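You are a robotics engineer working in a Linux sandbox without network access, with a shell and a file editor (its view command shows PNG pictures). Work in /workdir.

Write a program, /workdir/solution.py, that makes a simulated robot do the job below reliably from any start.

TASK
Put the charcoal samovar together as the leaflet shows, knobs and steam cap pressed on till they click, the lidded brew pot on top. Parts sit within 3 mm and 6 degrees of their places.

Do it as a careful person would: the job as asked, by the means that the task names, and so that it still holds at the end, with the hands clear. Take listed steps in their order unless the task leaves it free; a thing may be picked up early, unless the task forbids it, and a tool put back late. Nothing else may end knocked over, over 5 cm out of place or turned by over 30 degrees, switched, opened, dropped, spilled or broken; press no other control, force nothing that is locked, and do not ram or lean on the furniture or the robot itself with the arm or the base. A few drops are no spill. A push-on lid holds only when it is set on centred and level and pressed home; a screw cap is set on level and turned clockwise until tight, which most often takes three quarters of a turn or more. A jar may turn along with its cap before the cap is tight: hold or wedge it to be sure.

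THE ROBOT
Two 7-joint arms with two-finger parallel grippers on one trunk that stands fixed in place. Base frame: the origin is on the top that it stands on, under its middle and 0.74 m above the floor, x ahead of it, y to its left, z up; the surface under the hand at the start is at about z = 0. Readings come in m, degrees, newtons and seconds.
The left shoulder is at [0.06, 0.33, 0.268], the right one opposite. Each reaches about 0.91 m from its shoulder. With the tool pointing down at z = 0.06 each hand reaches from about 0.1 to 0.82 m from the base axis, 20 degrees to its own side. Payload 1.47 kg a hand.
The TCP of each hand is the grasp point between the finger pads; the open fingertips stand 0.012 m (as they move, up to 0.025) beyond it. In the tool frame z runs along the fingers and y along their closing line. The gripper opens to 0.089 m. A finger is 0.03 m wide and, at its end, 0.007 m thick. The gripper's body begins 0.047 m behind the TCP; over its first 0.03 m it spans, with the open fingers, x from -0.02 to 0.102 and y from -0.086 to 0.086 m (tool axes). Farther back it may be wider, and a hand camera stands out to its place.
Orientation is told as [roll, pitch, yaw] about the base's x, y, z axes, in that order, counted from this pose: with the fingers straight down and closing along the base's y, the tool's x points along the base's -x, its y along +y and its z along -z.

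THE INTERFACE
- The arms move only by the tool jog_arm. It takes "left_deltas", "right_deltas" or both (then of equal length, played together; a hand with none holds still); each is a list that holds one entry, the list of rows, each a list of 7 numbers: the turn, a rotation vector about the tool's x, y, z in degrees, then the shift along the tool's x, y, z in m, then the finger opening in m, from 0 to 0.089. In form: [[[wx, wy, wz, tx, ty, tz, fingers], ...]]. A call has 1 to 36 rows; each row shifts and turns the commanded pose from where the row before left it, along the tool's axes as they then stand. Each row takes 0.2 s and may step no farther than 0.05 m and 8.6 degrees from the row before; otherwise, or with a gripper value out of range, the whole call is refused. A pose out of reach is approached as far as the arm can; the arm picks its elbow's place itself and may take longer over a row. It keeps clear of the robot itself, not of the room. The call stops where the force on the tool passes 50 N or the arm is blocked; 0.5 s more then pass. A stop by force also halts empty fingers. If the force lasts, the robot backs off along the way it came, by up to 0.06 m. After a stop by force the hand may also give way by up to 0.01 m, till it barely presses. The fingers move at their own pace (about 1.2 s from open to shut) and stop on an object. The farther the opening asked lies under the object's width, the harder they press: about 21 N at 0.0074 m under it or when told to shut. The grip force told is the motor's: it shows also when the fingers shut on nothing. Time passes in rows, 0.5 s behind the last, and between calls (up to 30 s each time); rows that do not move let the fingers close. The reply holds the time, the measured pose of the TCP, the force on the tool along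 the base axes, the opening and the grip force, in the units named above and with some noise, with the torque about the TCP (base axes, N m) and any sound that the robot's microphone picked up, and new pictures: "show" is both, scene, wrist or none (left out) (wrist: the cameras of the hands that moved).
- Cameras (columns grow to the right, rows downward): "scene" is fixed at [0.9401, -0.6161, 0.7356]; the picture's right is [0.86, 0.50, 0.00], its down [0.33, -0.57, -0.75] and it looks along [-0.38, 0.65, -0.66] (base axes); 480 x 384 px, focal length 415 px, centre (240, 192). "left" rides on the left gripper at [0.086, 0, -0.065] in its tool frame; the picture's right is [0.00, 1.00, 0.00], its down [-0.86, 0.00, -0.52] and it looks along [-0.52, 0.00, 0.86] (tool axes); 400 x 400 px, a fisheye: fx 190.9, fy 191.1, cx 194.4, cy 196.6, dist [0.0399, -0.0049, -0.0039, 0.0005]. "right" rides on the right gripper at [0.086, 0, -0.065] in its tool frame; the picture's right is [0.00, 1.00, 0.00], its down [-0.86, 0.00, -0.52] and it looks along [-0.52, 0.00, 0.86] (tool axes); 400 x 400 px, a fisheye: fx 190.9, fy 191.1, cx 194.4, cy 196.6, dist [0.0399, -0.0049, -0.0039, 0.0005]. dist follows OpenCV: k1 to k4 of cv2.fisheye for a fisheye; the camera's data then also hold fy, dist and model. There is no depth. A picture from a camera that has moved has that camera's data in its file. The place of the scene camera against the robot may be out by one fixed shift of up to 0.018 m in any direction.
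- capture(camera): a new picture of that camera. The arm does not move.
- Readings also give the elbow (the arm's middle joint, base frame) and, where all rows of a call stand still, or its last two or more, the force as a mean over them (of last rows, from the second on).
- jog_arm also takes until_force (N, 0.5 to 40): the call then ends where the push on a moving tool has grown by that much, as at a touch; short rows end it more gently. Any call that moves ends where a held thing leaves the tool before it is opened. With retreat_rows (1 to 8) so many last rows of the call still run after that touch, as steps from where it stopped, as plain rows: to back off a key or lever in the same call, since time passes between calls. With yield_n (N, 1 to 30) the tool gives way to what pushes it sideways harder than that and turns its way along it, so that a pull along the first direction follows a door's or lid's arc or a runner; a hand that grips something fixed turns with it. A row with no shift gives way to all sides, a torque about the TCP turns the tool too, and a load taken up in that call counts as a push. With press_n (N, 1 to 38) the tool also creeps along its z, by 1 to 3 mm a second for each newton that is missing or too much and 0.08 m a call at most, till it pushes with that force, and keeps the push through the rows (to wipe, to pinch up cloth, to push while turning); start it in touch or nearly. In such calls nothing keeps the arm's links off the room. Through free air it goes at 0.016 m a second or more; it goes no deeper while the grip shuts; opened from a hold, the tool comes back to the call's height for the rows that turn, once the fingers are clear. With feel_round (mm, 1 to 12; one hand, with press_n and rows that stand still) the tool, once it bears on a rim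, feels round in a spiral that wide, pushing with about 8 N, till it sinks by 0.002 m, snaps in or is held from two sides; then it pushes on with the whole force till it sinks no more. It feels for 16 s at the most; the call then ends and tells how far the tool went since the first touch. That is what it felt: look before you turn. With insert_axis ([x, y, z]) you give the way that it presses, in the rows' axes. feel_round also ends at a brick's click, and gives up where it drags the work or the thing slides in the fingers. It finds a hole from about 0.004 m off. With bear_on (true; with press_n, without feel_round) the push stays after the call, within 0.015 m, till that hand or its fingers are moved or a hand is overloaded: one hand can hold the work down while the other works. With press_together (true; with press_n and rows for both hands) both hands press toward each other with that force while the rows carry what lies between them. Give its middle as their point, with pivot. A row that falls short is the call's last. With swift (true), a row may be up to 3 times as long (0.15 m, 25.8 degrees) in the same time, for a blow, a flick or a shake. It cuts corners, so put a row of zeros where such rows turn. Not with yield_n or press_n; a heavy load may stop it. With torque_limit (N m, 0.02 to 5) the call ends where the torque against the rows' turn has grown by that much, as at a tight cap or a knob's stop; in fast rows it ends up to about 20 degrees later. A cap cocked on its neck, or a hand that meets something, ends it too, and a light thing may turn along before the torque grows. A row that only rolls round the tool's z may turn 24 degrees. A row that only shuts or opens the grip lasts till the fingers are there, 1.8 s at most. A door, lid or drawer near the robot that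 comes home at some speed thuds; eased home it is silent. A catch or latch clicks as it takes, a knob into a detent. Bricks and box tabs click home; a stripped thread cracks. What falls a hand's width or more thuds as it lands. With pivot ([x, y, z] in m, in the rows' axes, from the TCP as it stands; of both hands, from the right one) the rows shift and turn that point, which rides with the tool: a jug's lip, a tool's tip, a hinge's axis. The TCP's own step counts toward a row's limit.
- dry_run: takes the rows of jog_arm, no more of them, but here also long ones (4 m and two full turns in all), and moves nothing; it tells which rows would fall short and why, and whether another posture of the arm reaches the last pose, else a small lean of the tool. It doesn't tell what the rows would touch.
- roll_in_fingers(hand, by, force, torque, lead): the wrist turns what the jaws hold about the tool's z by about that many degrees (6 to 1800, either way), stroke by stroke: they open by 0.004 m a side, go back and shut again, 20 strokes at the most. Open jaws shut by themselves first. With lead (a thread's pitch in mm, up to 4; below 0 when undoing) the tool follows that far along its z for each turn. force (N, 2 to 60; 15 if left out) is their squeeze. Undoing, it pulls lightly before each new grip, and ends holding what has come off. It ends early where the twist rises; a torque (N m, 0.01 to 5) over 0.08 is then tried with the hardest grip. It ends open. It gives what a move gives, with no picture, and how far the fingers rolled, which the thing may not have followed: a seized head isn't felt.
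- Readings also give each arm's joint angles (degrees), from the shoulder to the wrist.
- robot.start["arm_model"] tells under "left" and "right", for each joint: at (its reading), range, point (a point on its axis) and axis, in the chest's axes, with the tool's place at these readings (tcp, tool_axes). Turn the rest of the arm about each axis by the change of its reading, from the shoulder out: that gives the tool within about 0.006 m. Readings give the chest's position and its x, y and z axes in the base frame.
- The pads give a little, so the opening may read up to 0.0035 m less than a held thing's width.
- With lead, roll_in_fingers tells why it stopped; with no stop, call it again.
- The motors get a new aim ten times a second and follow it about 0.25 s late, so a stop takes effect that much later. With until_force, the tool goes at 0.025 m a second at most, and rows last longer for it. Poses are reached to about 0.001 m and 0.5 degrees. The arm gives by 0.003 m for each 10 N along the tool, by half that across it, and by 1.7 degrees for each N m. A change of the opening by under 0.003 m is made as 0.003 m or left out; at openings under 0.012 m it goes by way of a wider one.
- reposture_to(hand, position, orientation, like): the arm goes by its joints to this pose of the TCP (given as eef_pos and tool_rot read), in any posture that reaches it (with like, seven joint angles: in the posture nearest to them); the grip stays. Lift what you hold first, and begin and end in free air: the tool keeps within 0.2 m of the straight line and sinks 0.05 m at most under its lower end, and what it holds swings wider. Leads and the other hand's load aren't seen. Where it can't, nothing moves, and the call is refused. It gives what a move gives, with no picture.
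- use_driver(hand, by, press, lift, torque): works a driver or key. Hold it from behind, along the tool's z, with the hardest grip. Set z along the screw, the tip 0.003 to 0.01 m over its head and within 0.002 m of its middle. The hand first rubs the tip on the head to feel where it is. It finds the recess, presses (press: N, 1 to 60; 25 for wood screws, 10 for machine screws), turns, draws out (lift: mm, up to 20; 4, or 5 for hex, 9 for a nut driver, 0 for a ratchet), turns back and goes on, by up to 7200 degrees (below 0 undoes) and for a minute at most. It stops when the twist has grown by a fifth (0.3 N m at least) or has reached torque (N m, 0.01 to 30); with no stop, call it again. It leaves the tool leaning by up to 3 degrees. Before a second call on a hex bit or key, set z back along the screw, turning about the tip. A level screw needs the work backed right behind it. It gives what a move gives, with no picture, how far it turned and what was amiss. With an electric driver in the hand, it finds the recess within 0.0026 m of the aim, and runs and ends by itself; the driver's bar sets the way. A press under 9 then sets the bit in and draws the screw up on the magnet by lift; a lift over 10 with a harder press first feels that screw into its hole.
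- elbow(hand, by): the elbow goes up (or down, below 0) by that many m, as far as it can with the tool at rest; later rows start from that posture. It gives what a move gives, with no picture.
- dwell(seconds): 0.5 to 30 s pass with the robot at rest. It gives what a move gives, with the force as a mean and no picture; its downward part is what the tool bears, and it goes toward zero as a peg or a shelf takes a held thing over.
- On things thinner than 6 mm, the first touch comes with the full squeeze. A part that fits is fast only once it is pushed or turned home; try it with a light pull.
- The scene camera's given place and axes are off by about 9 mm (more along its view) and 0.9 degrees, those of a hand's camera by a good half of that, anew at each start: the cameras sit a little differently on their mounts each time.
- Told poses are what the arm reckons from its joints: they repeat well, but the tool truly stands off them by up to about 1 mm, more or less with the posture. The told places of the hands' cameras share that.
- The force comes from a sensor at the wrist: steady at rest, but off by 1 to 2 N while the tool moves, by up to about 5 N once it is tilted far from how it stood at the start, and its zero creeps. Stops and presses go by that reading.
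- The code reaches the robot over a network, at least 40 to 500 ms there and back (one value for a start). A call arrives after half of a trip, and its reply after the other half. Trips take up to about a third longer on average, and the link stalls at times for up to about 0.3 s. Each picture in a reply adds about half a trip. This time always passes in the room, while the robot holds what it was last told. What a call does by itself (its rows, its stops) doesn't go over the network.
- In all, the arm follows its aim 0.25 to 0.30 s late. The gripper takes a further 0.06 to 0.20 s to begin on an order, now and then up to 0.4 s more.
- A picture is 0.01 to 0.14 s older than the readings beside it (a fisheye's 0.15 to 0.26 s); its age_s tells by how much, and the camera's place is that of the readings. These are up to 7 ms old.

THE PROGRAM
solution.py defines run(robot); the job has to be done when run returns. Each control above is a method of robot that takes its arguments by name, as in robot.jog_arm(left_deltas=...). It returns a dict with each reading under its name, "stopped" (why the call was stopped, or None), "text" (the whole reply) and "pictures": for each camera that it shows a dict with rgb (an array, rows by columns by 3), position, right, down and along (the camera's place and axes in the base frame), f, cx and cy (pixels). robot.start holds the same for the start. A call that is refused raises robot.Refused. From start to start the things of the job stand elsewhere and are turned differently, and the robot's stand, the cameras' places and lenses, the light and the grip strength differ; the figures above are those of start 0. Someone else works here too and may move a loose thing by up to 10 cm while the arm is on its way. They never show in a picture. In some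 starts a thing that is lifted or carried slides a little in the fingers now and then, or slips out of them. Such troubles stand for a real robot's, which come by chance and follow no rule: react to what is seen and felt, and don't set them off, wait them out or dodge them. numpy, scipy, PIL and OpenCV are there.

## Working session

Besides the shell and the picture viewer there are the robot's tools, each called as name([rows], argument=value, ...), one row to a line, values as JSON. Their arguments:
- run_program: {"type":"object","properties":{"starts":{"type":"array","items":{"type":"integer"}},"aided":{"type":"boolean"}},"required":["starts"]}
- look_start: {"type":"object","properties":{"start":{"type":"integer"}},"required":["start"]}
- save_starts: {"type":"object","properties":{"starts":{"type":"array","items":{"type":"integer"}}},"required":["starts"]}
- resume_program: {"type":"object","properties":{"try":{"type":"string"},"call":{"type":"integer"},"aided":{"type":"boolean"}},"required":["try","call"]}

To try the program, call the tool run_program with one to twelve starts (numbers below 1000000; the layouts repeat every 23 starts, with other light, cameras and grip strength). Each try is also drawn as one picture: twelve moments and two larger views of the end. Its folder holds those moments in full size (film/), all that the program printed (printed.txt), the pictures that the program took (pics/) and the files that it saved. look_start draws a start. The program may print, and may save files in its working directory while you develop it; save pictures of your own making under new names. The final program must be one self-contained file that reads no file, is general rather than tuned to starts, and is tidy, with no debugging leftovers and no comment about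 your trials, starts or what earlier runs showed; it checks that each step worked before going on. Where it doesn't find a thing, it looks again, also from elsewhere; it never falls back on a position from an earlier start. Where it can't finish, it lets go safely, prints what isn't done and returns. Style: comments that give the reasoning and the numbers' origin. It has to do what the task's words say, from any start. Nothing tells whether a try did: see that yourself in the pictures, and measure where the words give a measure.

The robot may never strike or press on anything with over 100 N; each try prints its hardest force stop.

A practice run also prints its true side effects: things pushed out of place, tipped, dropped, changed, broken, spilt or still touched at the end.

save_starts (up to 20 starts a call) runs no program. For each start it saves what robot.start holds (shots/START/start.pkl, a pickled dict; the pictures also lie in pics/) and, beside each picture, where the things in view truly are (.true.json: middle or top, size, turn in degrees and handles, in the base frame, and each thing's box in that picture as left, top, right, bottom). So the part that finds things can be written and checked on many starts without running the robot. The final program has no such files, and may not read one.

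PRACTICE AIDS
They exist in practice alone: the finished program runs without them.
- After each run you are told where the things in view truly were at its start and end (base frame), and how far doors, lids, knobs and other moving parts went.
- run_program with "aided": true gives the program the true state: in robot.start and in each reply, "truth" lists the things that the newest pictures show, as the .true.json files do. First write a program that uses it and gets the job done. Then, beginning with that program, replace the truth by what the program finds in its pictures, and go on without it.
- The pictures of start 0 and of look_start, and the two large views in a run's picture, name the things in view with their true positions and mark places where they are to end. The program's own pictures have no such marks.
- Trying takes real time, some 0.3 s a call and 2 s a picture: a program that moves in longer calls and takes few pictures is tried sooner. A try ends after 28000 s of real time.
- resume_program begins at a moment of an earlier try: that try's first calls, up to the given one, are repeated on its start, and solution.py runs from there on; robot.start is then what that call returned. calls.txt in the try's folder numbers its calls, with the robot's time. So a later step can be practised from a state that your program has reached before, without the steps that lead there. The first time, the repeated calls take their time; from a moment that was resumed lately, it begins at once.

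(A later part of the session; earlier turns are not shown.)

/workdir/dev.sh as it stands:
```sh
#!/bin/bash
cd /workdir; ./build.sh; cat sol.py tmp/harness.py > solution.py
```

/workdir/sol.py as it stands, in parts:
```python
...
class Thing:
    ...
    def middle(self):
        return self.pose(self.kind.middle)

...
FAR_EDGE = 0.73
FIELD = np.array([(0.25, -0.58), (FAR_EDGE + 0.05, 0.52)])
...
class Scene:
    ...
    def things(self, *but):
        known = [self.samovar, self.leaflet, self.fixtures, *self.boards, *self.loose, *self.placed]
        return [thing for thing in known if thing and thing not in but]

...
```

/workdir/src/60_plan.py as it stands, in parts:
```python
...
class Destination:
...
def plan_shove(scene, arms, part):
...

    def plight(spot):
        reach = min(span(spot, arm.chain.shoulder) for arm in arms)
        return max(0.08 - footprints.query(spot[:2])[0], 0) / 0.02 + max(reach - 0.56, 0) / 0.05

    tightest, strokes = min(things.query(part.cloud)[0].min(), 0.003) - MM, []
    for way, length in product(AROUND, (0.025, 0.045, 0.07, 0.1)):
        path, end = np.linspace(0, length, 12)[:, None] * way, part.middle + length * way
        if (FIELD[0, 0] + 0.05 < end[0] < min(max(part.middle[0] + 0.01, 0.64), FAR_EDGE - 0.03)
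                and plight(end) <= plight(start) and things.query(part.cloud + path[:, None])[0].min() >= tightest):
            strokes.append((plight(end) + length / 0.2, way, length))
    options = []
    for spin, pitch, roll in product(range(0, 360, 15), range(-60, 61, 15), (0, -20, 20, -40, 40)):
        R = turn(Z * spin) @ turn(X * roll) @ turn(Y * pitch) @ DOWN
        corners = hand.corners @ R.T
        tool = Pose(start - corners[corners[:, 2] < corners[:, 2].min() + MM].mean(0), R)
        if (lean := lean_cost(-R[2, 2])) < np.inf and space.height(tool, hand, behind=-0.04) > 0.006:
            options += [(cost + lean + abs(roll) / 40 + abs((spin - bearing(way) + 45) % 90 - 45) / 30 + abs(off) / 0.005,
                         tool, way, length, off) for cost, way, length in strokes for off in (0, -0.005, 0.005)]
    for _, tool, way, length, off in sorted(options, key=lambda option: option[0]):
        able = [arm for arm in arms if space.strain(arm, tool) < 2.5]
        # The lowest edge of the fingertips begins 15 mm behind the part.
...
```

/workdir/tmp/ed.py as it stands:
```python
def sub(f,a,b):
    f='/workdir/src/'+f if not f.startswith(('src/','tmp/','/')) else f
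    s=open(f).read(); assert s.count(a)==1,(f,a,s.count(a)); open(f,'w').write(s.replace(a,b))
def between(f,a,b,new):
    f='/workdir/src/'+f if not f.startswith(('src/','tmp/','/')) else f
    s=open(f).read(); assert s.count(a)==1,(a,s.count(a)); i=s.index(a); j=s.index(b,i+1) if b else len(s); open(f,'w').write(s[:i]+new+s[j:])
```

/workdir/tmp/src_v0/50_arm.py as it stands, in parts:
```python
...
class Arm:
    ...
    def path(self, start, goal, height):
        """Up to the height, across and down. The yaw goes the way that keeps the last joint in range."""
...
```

```bash
cd /workdir && cat > tmp/e1.py <<'E'
import sys; sys.path.insert(0,'tmp')
from ed import *
sub('src/60_plan.py','''        if (FIELD[0, 0] + 0.05 < end[0] < min(max(part.middle[0] + 0.01, 0.64), FAR_EDGE - 0.03)
                and plight(end) <= plight(start) and things.query(part.cloud + path[:, None])[0].min() >= tightest):
            strokes.append((plight(end) + length / 0.2, way, length))
''','''        if (FIELD[0, 0] + 0.05 < end[0] < min(max(part.middle[0] + 0.01, 0.64), FAR_EDGE - 0.03)
                and things.query(part.cloud + path[:, None])[0].min() >= tightest):
            # A little chance makes each shove another, so that a part which only lies the wrong way gets rolled.
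            cost = plight(end) + 3 * (plight(end) > plight(start)) + length / 0.2 + 0.5 * np.random.rand()
            strokes.append((cost, way, length))
''')
E
python3 tmp/e1.py; ./dev.sh
grep -n -E "step|DROPPED" runs/026_start78/printed.txt | head -12; grep -n "DONE\|-- step" runs/025_start75/printed.txt | cut -c1-80
```

```text
19:[  47    71s] -- step 0 wooden grip
25:[  74   157s] DROPPED wooden grip from [118.1   0.3 178.7] to [(array([ 58.3, -39.1,   9. ]), 9), (array([389.8,  59.8,  19. ]), 9)]
27:[  74   157s] -- step 0 wooden grip
34:[  98   212s] -- step 0 wooden grip
51:[ 143   296s] -- step 0 wooden grip
56:[ 154   340s] -- step 0 wooden grip
61:[ 166   372s] -- step 0 wooden grip
78:[ 212   458s] -- step 0 wooden grip
83:[ 223   509s] -- step 0 wooden grip
85:[ 223   509s] -- step 1 wooden grip
90:[ 235   541s] -- step 1 wooden grip
95:[ 247   574s] -- step 1 wooden grip
19:[  69   105s] -- step 0 wooden grip
27:[  98   205s] -- step 0 wooden grip
39:[ 140   279s] DONE wooden grip cpu 65
40:[ 140   279s] -- step 1 wooden grip
52:[ 182   358s] DONE wooden grip cpu 69
53:[ 182   358s] -- step 2 tap key
67:[ 228   446s] DONE tap key cpu 74
68:[ 228   446s] -- step 3 flue
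80:[ 268   515s] DONE flue cpu 79
81:[ 268   515s] -- step 4 ring lid
93:[ 315   607s] DONE ring lid cpu 93
94:[ 315   607s] -- step 5 steam cap
114:[ 366   700s] DONE steam cap cpu 101
115:[ 366   700s] -- step 6 lid knob
132:[ 409   778s] DONE lid knob cpu 107
133:[ 409   778s] -- step 7 lid knob
150:[ 455   865s] DONE lid knob cpu 115
151:[ 455   865s] -- step 8 crown
163:[ 491   925s] DONE crown cpu 122
164:[ 491   925s] -- step 9 brew pot
176:[ 529  1004s] DONE brew pot cpu 129
177:[ 529  1004s] -- step 10 pot lid
189:[ 567  1101s] DONE pot lid cpu 137
```

```bash
cd /workdir && cat >> solution.py <<'E'
_RESUME = ('/workdir/runs/025_start75/marks.pkl', 315)
_DROP = {5: 0.0, 6: 0.12, 7: 0.025, 8: 0.025, 9: 0.13, 10: 0.02}
E
```

```text
(no output)
```

resume_program(try="025_start75", call=315, aided=true)

```text
start 75: the program ran to its end; ended at 3143 s after 1113 calls; force stops 0; side effects: none; picture: runs/029_start75/film.png
truly, at the start (base frame, m): charcoal samovar middle [0.558, -0.053, 0.075], turned -29.0 degrees; copper flue middle [0.561, -0.257, 0.07], turned 166.0 degrees; ring lid middle [0.448, 0.216, 0.026], turned 34.0 degrees; tap key middle [0.624, -0.221, 0.037], turned 176.0 degrees; wooden grip middle [0.432, -0.222, 0.019], turned 89.0 degrees; wooden grip middle [0.531, -0.414, 0.019], turned 34.0 degrees; samovar crown middle [0.515, 0.358, 0.023], turned 108.0 degrees; little brew pot middle [0.597, 0.212, 0.036], turned 14.0 degrees; brew pot lid middle [0.644, 0.128, 0.023], turned 7.0 degrees; black lid knob middle [0.384, -0.3, 0.011], turned 21.0 degrees; black lid knob middle [0.432, -0.305, 0.021], turned 13.0 degrees; steam cap middle [0.609, -0.405, 0.019], turned -133.0 degrees; polishing board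 middle [0.54, -0.315, 0.015], turned 90.0 degrees; samovar leaflet middle [0.223, -0.002, 0.133], turned 100.0 degrees
truly, at the end (base frame, m): charcoal samovar middle [0.558, -0.053, 0.075], turned -28.0 degrees; ring lid middle [0.572, -0.028, 0.159], turned -28.0 degrees; tap key middle [0.53, -0.105, 0.099], turned -29.0 degrees; wooden grip middle [0.649, -0.069, 0.126], turned 152.0 degrees; wooden grip middle [0.494, 0.013, 0.126], turned -28.0 degrees; samovar crown middle [0.572, -0.028, 0.192], turned 92.0 degrees; little brew pot middle [0.647, 0.063, 0.028], turned 163.0 degrees; brew pot lid middle [0.644, 0.128, 0.023], turned 7.0 degrees; black lid knob middle [0.607, -0.047, 0.167], turned 148.0 degrees; black lid knob middle [0.537, -0.009, 0.167], turned -15.0 degrees; steam cap middle [0.591, 0.007, 0.165], turned -147.0 degrees; drying board middle [0.529, 0.225, 0.005], turned 94.0 degrees; polishing board middle [0.54, -0.315, 0.015], turned 90.0 degrees
 yaw0.1
[1277  2718s]   sits True [ 0.1 -0.7  0.2] deg 1.2 d[-0.9  1.2  0.2] tilt 1.2/0
[1277  2718s] CHECKED
[1277  2718s] NO PLAN
[1277  2718s] SHOVE brew pot right lean 60 [ 0. 82.  0.]
[1287  2764s] -- step 9 brew pot
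[1300  2802s] examine brew pot [676.5  14.   29. ] merit 0.69 d[-0.5  2.   1. ] tilt 91.2/90 yaw-0.0
[1300  2802s] NO PLAN
[1300  2802s] SHOVE brew pot right lean 62 [ 0. 37.  0.]
[1308  2844s] -- step 9 brew pot
Trying again: the right arm finds no free way.
[1358  2916s] REFOUND [571.4 -25.2  -0. ] [[0.57, 3727.92], [0.49, 312.01]] d[ 0.   2.7 -0. ] yaw-0.1
[1358  2916s]    REVIEW brew pot [676.3  33.2  29.5] tilt 90
[1358  2916s]    REVIEW pot lid [644.5 126.5  22.6] tilt 1
[1358  2916s] -- step 9 brew pot
[1369  2964s] examine brew pot [676.1  35.7  29. ] merit 0.73 d[-0.9  1.7  1. ] tilt 90.9/90 yaw0.1
[1377  2981s]   track True [[0.51, 1618.99], [0.4, 217.44]] d[-0.2  2.2 -0. ] yaw0.0
[1377  2981s]   sits True [-0.7 -0.1  0.4] deg 0.4 d[-0.9  2.3  0. ] yaw0.1 tilt -0.4
[1385  2998s]   track True [[0.51, 1517.31], [0.48, 215.5]] d[-0.1  1.6 -0. ] yaw-0.2
[1385  2998s]   sits True [ 0.7 -0.7  0.5] deg 0.5 d[-0.   1.2  0.1] yaw-0.5 tilt 0.4
[1393  3022s]   track True [[0.52, 1348.43], [0.51, 243.51]] d[-0.3  2.   0. ] yaw-0.1
[1393  3022s]   sits True [-0.2  0.6 -0.1] deg 2.2 d[-0.2  2.   0. ] tilt 1.2/0 yaw-0.9
[1398  3033s]   track True [[0.53, 2407.61], [0.5, 276.44]] d[0.2 2.3 0. ] yaw-0.1
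[1398  3033s]   sits True [-0.2 -0.6  0.4] deg 1.0 d[-0.5  1.7  0.4] tilt 1.0/0
[1398  3033s] CHECKED
[1398  3033s] NO PLAN
[1398  3033s] SHOVE brew pot left lean 30 [-26.2  26.2   0. ]
[1408  3074s] -- step 9 brew pot
[1421  3109s] examine brew pot [664.3  56.5  28.9] merit 0.65 d[-0.7 -0.5  0.9] tilt 90.0/90 yaw0.4
[1421  3109s] NO PLAN
[1421  3109s] SHOVE brew pot left lean 15 [-35.7   9.6   0. ]
[1428  3143s] -- step 9 brew pot
[1428  3143s] SKIPPED brew pot [([0.665, 0.057, 0.028], 90)]
Traceback (most recent call last):
  File "solution.py", line 2366, in run
    _run(_spy)
    ~~~~^^^^^^
  File "solution.py", line 2180, in run
    job.work()
    ~~~~~~~~^^
  File "solution.py", line 2168, in work
    self.advance(step)
    ~~~~~~~~~~~~^^^^^^
  File "solution.py", line 2320, in _adv
    raise RuntimeError('enough')
RuntimeError: enough

[1428  3143s] END {'jog_arm': array([ 547. , 1490.7, 2217.5]), 'reposture_to': array([285. , 811.2, 915.4]), 'capture': array([276. , 161.5,   0. ]), 'dwell': array([ 5. , 10.3, 10.3])} pictures 276 cpu 341
```

```bash
cd /workdir; ls; ls runs | tail -8; cat tmp/sm.sh; wc -l src/*.py; tail -5 solution.py
```

```text
__pycache__
build.sh
dev.py
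dev.sh
dv.py
ex.py
mb.py
pics
py
runs
shots
sol.py
solution.py
src
start0
tmp
vis.py
025_start79
025_start87
026_start78
027_start80
027_start81
028_start80
028_start81
029_start75
#!/bin/bash
# short account of runs: only what is out of the ordinary
for d in "$@"; do echo "== $d"; grep -E "DROPPED|SKIPPED|SHOVE|NO PLAN|Trying|Giving|HEARD|SOUGHT|REFOUND|REVIEW|ASIDE|sits False|track False|touch 8|Traceback|Error|no click|not clear|END|harness" $d/printed.txt | cut -c1-150 | awk '/HEARD snap/{n++; next} {print} END{print "snaps", n}'; done
   267 src/10_geometry.py
    65 src/20_hand.py
   145 src/30_things.py
   318 src/40_sight.py
   242 src/45_find.py
   205 src/50_arm.py
   142 src/55_scene.py
   319 src/60_plan.py
   468 src/70_job.py
  2171 total
        if type(robot).__name__ != 'Replay':
            _pickle.dump(_spy.log, open('log.pkl', 'wb'))
            _pickle.dump(_marks, open('marks.pkl', 'wb'))
_RESUME = ('/workdir/runs/025_start75/marks.pkl', 315)
_DROP = {5: 0.0, 6: 0.12, 7: 0.025, 8: 0.025, 9: 0.13, 10: 0.02}
```

```bash
cd /workdir; cat src/60_plan.py
```

```text
# ---------------------------------------------------------------- planning grasps and views
# Costs are in one measure: 1 is about as bad as a joint at its limit or a gap that has all but closed.

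HOVER = 0.045  # the open hand stops this far back from a grasp to look
LIFT = 0.025   # a part goes straight up by this much first, which takes the key out of its holder
MOST_LEAN = 62  # at more the gripper's side meets the table

# Where a part can be pinched: the height on its axis and the width there, how far the fingertips should reach past
# that point (all mm), the directions of the closing line, and a cost. Holds by the ends are for tight places.
AROUND = [heading(azimuth) for azimuth in range(0, 360, 15)]
HOLDS = {GRIP: [(0, 18, 7, AROUND, 0), (0, 55, 7, (Z, -Z), 1.5)],
         KEY: [(38.2, 5.8, 10, (Y, -Y), 0), (38.2, 31.8, 7, (X, -X), 0.5), (38.2, 31.8, 4.5, (X, -X), 0.7),
               (18.75, 18, 6, AROUND, 1)],
         FLUE: [(107, 32, 12, AROUND, 0.2), (13, 32, 12, AROUND, 0.2), (60, 32, 12, AROUND, 0)],
         LID: [(26, 43.2, 6.5, AROUND, 0)],
         CAP: [(11, 16.8, 6, AROUND, 0), (4, 16.8, 6, AROUND, 0.2), (8.85, 17.7, 6, (Z, -Z), 1)],
         KNOB: [(16.6, 19.6, 7.5, AROUND, 0), (4, 17.2, 5, AROUND, 0.5), (10.4, 20.8, 6, (Z, -Z), 1)],
         CROWN: [(28.6, 58, 8.6, AROUND, 0), (3, 43.8, 5, AROUND, 0.5), (17, 34, 12, (Z, -Z), 1)],
         POT: [(32, 58, 12, AROUND, 0)],
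         POT_LID: [(20, 13.6, 5.5, AROUND, 0), (8, 40, 6, AROUND, 0.5)]}

Grasp = namedtuple('Grasp', 'pose width cost')  # pose: of the tool, in the part's frame
Placing = namedtuple('Placing', 'cost pose opening')  # pose: of the part
Plan = namedtuple('Plan', 'cost arm grasp opening placing')


@cache
def grasps_of(kind):
    """The holds with the hand pitched about the closing line, and with the part in the middle of the pads or near
    a corner of them, which lets a leaning hand come closer to the ground."""
    grasps = []
    for height, width, depth, lines, cost in HOLDS[kind]:
        frames = [Pose(Z * height * MM, swing(Y, line)) for line in lines]
        for pitch, side, past in product(range(0, 360, 10), (0, 5, -5, 9.5, -9.5, 12, -12), {depth, min(depth - 2, 5)}):
            R = turn(Y * pitch) @ DOWN
            tool = Pose(-R @ (side * MM, 0, tip_of(width * MM) - past * MM), R)
            grasps += [Grasp(frame @ tool, width * MM, cost + (side / 15) ** 2 + 0.05 * (depth - past)) for frame in frames]
    return grasps


def symmetries(kind, period=None):
    """The turns of a part about its middle that change nothing."""
    return [Pose().nudged(np.r_[0, 0, 0, flip, 0, 0], kind.middle) @ Pose(R=turn(Z * spin))
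            for flip in (0, 180)[:1 + kind.reversible] for spin in range(0, 360, period or kind.period or 15)]


def lean_cost(downward, easy=MOST_LEAN):
    lean = np.degrees(np.arccos(np.clip(downward, -1, 1)))
    return np.where(lean <= min(1.35 * easy, MOST_LEAN), (lean / easy) ** 2, np.inf)


class Destination:
    """Where a part may be put: in any of the attitudes at any of the level sites, each a pose with a cost.
    by_ends tells whether it may be held by its ends for that."""

    def __init__(self, space, attitudes, sites, easy_lean, rise, by_ends=True):
        self.space, self.easy_lean, self.rise, self.by_ends, self.known = space, easy_lean, rise, by_ends, {}
        self.attitudes, self.sites = attitudes, sorted(sites, key=lambda site: site[0])
        self.costs = np.array([cost for cost, _ in attitudes])
        self.ups = np.array([pose.R[2] for _, pose in attitudes])

    def priors(self, axes):
        """The cost of each attitude for a tool that points along these axes of the part."""
        return lean_cost(-axes @ self.ups.T, self.easy_lean) + self.costs

    def visit(self, arm, tool, width):
        """The cost of setting down with the tool at that pose, and the opening to let go with."""
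        key = arm.name, width, *np.round(tool.p, 4), *np.round(tool.R.ravel(), 2)
            # Where a corner of the pads meets the ground first, the part may fall the last few millimetres.
            fall = max(MM - self.space.height(tool, hand_at(width)), 0)
            cost, opening = fall / 0.004 if fall < 0.006 else np.inf, None
            tool = tool.shifted(Z * fall)
            for pose in (tool, tool.shifted(Z * self.rise)):
                if cost < np.inf:
                    cost += self.space.strain(arm, pose) / 2
            if cost < np.inf:
                narrowness, opening = self.space.access(tool, width, self.rise, (0.012, 0.007))
                cost += narrowness
            self.known[key] = cost, opening

    def best(self, arm, grasp, limit=np.inf, now=None):
        """The best placing under the limit for a part in that grasp, or None; near the tool's pose now, if given."""
        priors, best = self.priors(grasp.pose.axis), None
        for k in np.argsort(priors):
            for site_cost, site in self.sites:
                pose = site @ self.attitudes[k][1]
                cost, tool = priors[k] + site_cost, pose @ grasp.pose
                if cost >= limit - 0.05:
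                    break
                if now:
                    cost += np.linalg.norm(turn_of(now.R.T @ tool.R)) / 40 + span(now.p, tool.p) / 0.05
                if cost < limit:
                    more, opening = self.visit(arm, tool, grasp.width)
                    if cost + more < limit:
                        best, limit = Placing(cost + more, pose, opening), cost + more
        return best


def onto(scene, part, seat):
    """A part's seat as a destination. The part comes in from above all that is built, and the hand stays near
    upright. The key alone, which hardly stands by itself, may be brought straight from lying with a leaning hand.
    Fingers on a part's ends would land on the seat: even a grip is only 2 mm longer than its forks at each end."""
    kind = part.kind
    rise = scene.top + 0.02 - Thing(kind, seat).cloud[:, 2].min()
    return Destination(scene.space(part), [(0, Pose(R=seat.R) @ s) for s in symmetries(kind)], [(0, Pose(seat.p))],
                       MOST_LEAN if kind is KEY else 32, rise, by_ends=False)


def aside(scene, part, arms, tilts, bound_for):
    """A free spot on a board as a destination, for the part tilted in one of these ways (cost, degrees). The spot is
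    within easy reach of the arm that is nearest now, and of the other if only that can go on to where it is bound."""
    kind = part.kind
    attitudes = []
    for (cost, tilt), spin in product(tilts, symmetries(kind, 15)):
        pose = Pose(R=turn(X * tilt)) @ spin
        attitudes.append((cost, pose.shifted(-at_height(pose(kind.middle), pose(kind.cloud)[:, 2].min()))))
    half = np.array(BOARD_HALF) * MM - kind.high[1] - 0.025
    spots = np.vstack([board.pose(at_height(lattice(-half, half, 0.015).reshape(-1, 2), BOARD_TOP * MM))
                       for board in scene.boards])
    taken = np.vstack([thing.cloud for thing in scene.things(*scene.boards)])
    room = KDTree(taken[:, :2]).query(spots[:, :2])[0] - span(attitudes[-1][1](kind.cloud), 0).max()
    costs = np.where(room > 0.008, np.maximum(1 - room / 0.06, 0) ** 2, np.inf) + span(spots, part.middle)
    arm = min(arms, key=lambda arm: span(arm.chain.shoulder, part.middle))
    for carrier in [arm] if span(arm.chain.shoulder, bound_for) < 0.68 else arms:
        costs += np.maximum(span(spots, carrier.chain.shoulder) - 0.56, 0) / 0.05
    space, sites = scene.space(part), []
    # A site is turned so that a hand can lean over it from the side to which the part's top is tilted.
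    leaning = Pose(0.035 * Z, turn(X * 45) @ turn(Z * 90) @ DOWN)
    while len(sites) < 48 and costs.min() < np.inf:
        spot, cost = spots[costs.argmin()], costs.min()
        costs[span(spots, spot) < 0.05] = np.inf
        for yaw in (0, 30, 150, 180, 210, 330):
            site = Pose(spot, turn(Z * (bearing(spot - arm.chain.shoulder) + yaw)))
            ease = min(space.strain(arm, tool) + 2 - space.room(tool, hand_at(0.04), most=0.02) / 0.01
                       for tool in (site @ leaning, site @ leaning @ Pose(R=turn(Z * 180))))
            sites.append((cost + min(ease, 1.5), site))
    return Destination(space, attitudes, sites, MOST_LEAN, LIFT)


def resting_places(scene, arms, part, bound_for):
    """Where a part can be put to be taken anew, and whether that rights it: on its foot, or else on its side,
    tilted as it is seen to lie. A squat part may be let go over its foot at up to 0.6 of the tilt that topples it."""
    kind = part.kind
    if kind is not GRIP:
        topple = bearing((kind.middle[2], kind.cloud[kind.cloud[:, 2] < 0.2 * MM, 0].max()))
        tilts = [(1.5, 0)] if kind is KEY else [(0, 0), (0.5, 0.4 * topple), (1.5, 0.6 * topple)]
        yield aside(scene, part, arms, tilts, bound_for), part.tipped
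    if part.tipped or kind is KEY:
        tilts = [(0, {KEY: 100, CAP: 97}.get(kind, 90 if kind.reversible else 85))] + [(0.5, 120)] * (kind in (KNOB, CAP))
        yield aside(scene, part, arms, tilts, bound_for), False


def plan_move(scene, arms, part, destination, limit=np.inf):
    """The best arm, grasp and placing to bring the part to the destination at a cost under the limit, or None."""
    space, own = scene.space(part), Space([part], scene.floor)
    grasps = [grasp for grasp in grasps_of(part.kind) if destination.by_ends or abs(grasp.pose.R[2, 1]) < 0.5]
    axes = np.array([grasp.pose.axis for grasp in grasps])
    # A part that is held far to one side of its middle would swing down in the fingers.
    levers = span(part.pose([grasp.pose(Z * tip_of(grasp.width)) for grasp in grasps]), part.middle)
    picking = (np.array([grasp.cost for grasp in grasps]) + lean_cost(-axes @ part.pose.R[2])
               + (np.maximum(levers - 0.02, 0) / 0.02) ** 2)
    priors = picking + destination.priors(axes).min(1) + (destination.sites or [(np.inf,)])[0][0]
    best = Plan(limit, *[None] * 4)
    for k in np.argsort(priors):
        if priors[k] >= best.cost - 0.15:
            break
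        grasp = grasps[k]
        tool = part.pose @ grasp.pose
        if space.height(tool, hand_at(grasp.width)) < 0.0007 or own.room(tool, hand_at(grasp.width + 0.0015)) <= 0:
            continue
        narrowness = None
        for arm in arms:
            strain = sum(space.strain(arm, pose) for pose in (tool, tool.shifted(-HOVER * tool.axis))) / 2
            if priors[k] + strain >= best.cost:
                continue
            if narrowness is None:
                narrowness, opening = space.access(tool, grasp.width, 2 * LIFT, (0.02, 0.011, 0.006))
                if opening and own.room(tool, hand_at(opening), np.linspace(0, -HOVER, 6)[:, None] * tool.axis) < MM:
                    narrowness = np.inf
            cost = picking[k] + strain + narrowness
            if cost < best.cost and (placing := destination.best(arm, grasp, best.cost - cost)):
                best = Plan(cost + placing.cost, arm, grasp, opening, placing)
    return best if best.arm else None


def plan_shove(scene, arms, part):
    """For a part that cannot be grasped where it lies: the arm, the tool pose beside it, and the stroke with which
    the shut fingertips push it to a place with more room and in easier reach, away from the table's far edge.
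    Their flat sides push straightest; slanted or off the part's middle, they get farther under the samovar."""
    space, own, hand = scene.space(part), Space([part], scene.floor), hand_at(0)
    things, footprints = KDTree(space.points), KDTree(space.points[:, :2])
    start = at_height(part.middle, scene.ground(part.cloud).max() + 0.002)  # the fingertips keep 2 mm over the ground

    def plight(spot):
        reach = min(span(spot, arm.chain.shoulder) for arm in arms)
        return max(0.08 - footprints.query(spot[:2])[0], 0) / 0.02 + max(reach - 0.56, 0) / 0.05

    tightest, strokes = min(things.query(part.cloud)[0].min(), 0.003) - MM, []
    for way, length in product(AROUND, (0.025, 0.045, 0.07, 0.1)):
        path, end = np.linspace(0, length, 12)[:, None] * way, part.middle + length * way
        if (FIELD[0, 0] + 0.05 < end[0] < min(max(part.middle[0] + 0.01, 0.64), FAR_EDGE - 0.03)
                and things.query(part.cloud + path[:, None])[0].min() >= tightest):
            # A little chance makes each shove another, so that a part which only lies the wrong way gets rolled.
            cost = plight(end) + 3 * (plight(end) > plight(start)) + length / 0.2 + 0.5 * np.random.rand()
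            strokes.append((cost, way, length))
    options = []
    for spin, pitch, roll in product(range(0, 360, 15), range(-60, 61, 15), (0, -20, 20, -40, 40)):
        R = turn(Z * spin) @ turn(X * roll) @ turn(Y * pitch) @ DOWN
        corners = hand.corners @ R.T
        tool = Pose(start - corners[corners[:, 2] < corners[:, 2].min() + MM].mean(0), R)
        if (lean := lean_cost(-R[2, 2])) < np.inf and space.height(tool, hand, behind=-0.04) > 0.006:
            options += [(cost + lean + abs(roll) / 40 + abs((spin - bearing(way) + 45) % 90 - 45) / 30 + abs(off) / 0.005,
                         tool, way, length, off) for cost, way, length in strokes for off in (0, -0.005, 0.005)]
    for _, tool, way, length, off in sorted(options, key=lambda option: option[0]):
        able = [arm for arm in arms if space.strain(arm, tool) < 2.5]
        # The lowest edge of the fingertips begins 15 mm behind the part.
        behind = 0.015 + ((part.middle - part.cloud) @ way).max()
        tool, stroke = tool.shifted(off * np.cross(Z, way) - behind * way), (length + 0.012) * way
        if not able or space.room(tool, hand, [0 * X, stroke / 2, stroke], 0.003) < 0.003:
            continue
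        coming = np.linspace(0, -HOVER, 5)[:, None] * tool.axis
        shifts = np.vstack([coming, np.linspace(0, 1, 12)[:, None] * stroke, stroke + coming])
        if space.height(tool, hand) > 0 and own.room(tool, hand, coming) > 0.002 and space.room(tool, hand, shifts) > 0.003:
            for arm in sorted(able, key=lambda arm: span(arm.chain.shoulder, part.middle)):
                if all(space.strain(arm, tool.shifted(shift)) < 2.5 for shift in (0 * Z, coming[-1], stroke, shifts[-1])):
                    return arm, tool, stroke
    raise Trouble(f'no hand can get at the {part.kind.name}')


def plan_press(scene, arms, part):
    """The arm and the tool pose with which the shut fingertips rest on top of a part.
    A hand that has to lean touches with the outer edge of one tip, 7 mm from the middle."""
    destination, options = onto(scene, part, part.pose), []
    for arm, lean in product(arms, range(-30, 31, 10)):
        R = turn(X * lean) @ DOWN
        contact = (0, -0.007 * np.sign(lean), tip_of(0))
        grasp = Grasp(Pose(Z * part.kind.high[2] - R @ contact, R), 0, 0)
        if placing := destination.best(arm, grasp):
            options.append((placing.cost + 0.3 * arm.parked, arm, placing.pose @ grasp.pose))
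    if not options:
        raise Trouble(f'no hand can get at the {part.kind.name} to press it')
    return min(options, key=lambda option: option[0])[1:]


def viewpoints(scene, arm, target, distance, count, elevations, subject=None):
    """Up to count tool poses from which the camera sees the target from different sides, in an order that turns
    the wrist one way. subject is the thing that is looked at."""
    space, hiders = scene.space(), scene.things(subject)
    outward = np.cross(unit(at_height(target - arm.chain.shoulder, 0)), Z)
    options = []
    for yaw, elevation, farther, lean in product(range(0, 360, 20), elevations, (1, 1.3, 1.7), (0, 15, 30)):
        direction = turn(Z * yaw) @ turn(Y * elevation) @ -X
        R = turn(outward * lean) @ turn(Z * yaw) @ DOWN
        if angle(R @ LENS.axis, -direction) < 35:
            cost = 2 * (farther - 1) + lean / 40 + abs(elevation - elevations[0]) / 40
            options.append((cost, direction, Pose(target + farther * distance * direction - R @ LENS.p, R)))

    @cache
    def cost_of(k):
        cost, direction, tool = options[k]
        eye, hand = tool(LENS.p), hand_at(WIDE)
        if (space.height(tool, hand) < 0.015 or space.strain(arm, tool) == np.inf or space.room(tool, hand, most=0.015) < 0.015
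                or hand.cast(LENS.p, -direction[None] @ tool.R, 0.005)[0] < np.inf):
            return np.inf
        rays = unit(target + 0.008 * SIGHTS[::20] - eye)
        hidden = np.min([np.full(len(rays), 9)] + [thing.cast(eye, rays)[0] for thing in hiders], 0)
        return cost + space.strain(arm, tool) + 3 * np.mean(hidden < np.linalg.norm(target - eye) - 0.02)

    chosen = []
    spacing = min(55, 170 / count)
    for _ in range(count):
        crowding = [sum(4 * max(1 - angle(direction, options[j][1]) / spacing, 0) ** 2 for j in chosen)
                    for _, direction, _ in options]
        best, least = None, 5
        for k in sorted(range(len(options)), key=lambda k: options[k][0] + crowding[k]):
            if options[k][0] + crowding[k] < least - 0.05 and cost_of(k) + crowding[k] < least:
                best, least = k, cost_of(k) + crowding[k]
        chosen += [] if best is None else [best]
    poses = sorted((options[k][2] for k in set(chosen)), key=lambda tool: arm.chain.solve(tool)[6])
    return poses if arm.read('joint angles')[6] < 0 else poses[::-1]


def plan_route(scene, arm, goal, opening):
    """The lowest way to the goal: straight up to a first pose, by the joints to a second (given with its joint
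    angles), straight down. Since anything may have been moved by 10 cm, it passes over the height of the tallest
    loose part, and over the samovar's within that much of it."""
    chain, space = arm.chain, scene.space()
    tallest = max([0.065] + [top for part in scene.loose if (top := part.cloud[:, 2].max()) < 0.14])
    hands = Hand(arm.width, arm.load), Hand(arm.width if arm.load else opening, arm.load)

    def raised(pose, hand, height):
        """Where the arm can't reach so high, or something overhangs, the pose is drawn back as well."""
        low, needed = chain.solve(pose), space.room(pose, hand, most=0.002)
        inward, back = unit(at_height(chain.shoulder - pose.p, 0)), -at_height(pose.axis, 0)
        for aside_by in (0 * Z, 0.03 * inward, 0.06 * back, 0.06 * inward, 0.12 * back, 0.1 * inward, *0.06 * np.array(AROUND[::3])):
            shift = Z * max(height - pose.p[2], 0) + aside_by
            q = chain.solve(pose.shifted(shift))
            if (q is not None and q[3] > 22 and q[5] > 8 and abs(q[6]) < 172 and (low is None or abs(q[6] - low[6]) < 90)
                    and space.room(pose, hand, np.linspace(0, 1, 10)[1:, None] * shift, 0.002) >= needed - 0.001):
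                return pose.shifted(shift), q
        return None

    def clear(q):
        tool, hand = chain.forward(q)[0], hands[1]
        corners = tool(hand.corners)
        if scene.samovar:
            near = span(corners, scene.samovar.pose.p) < 0.2
            if (corners[:, 2] < np.where(near, scene.top, tallest) + 0.015).any():
                return False
        return space.height(tool, hand) > 0.015 and space.room(tool, hand, most=0.02) == 0.02 and space.link_room(chain, q)[0] > 0

    for height in np.arange(min(arm.pose.p[2], goal.p[2]), 0.45, 0.025):
        up, down = raised(arm.pose, hands[0], height), raised(goal, hands[1], height)
        if up and down and all(map(clear, np.linspace(up[1], down[1], int(abs(down[1] - up[1])[:6].max() / 2
                                                                          + abs(down[1] - up[1])[6] / 15) + 2))):
            return up[0], *down
    raise Trouble(f'the {arm.name} arm finds no free way')
```

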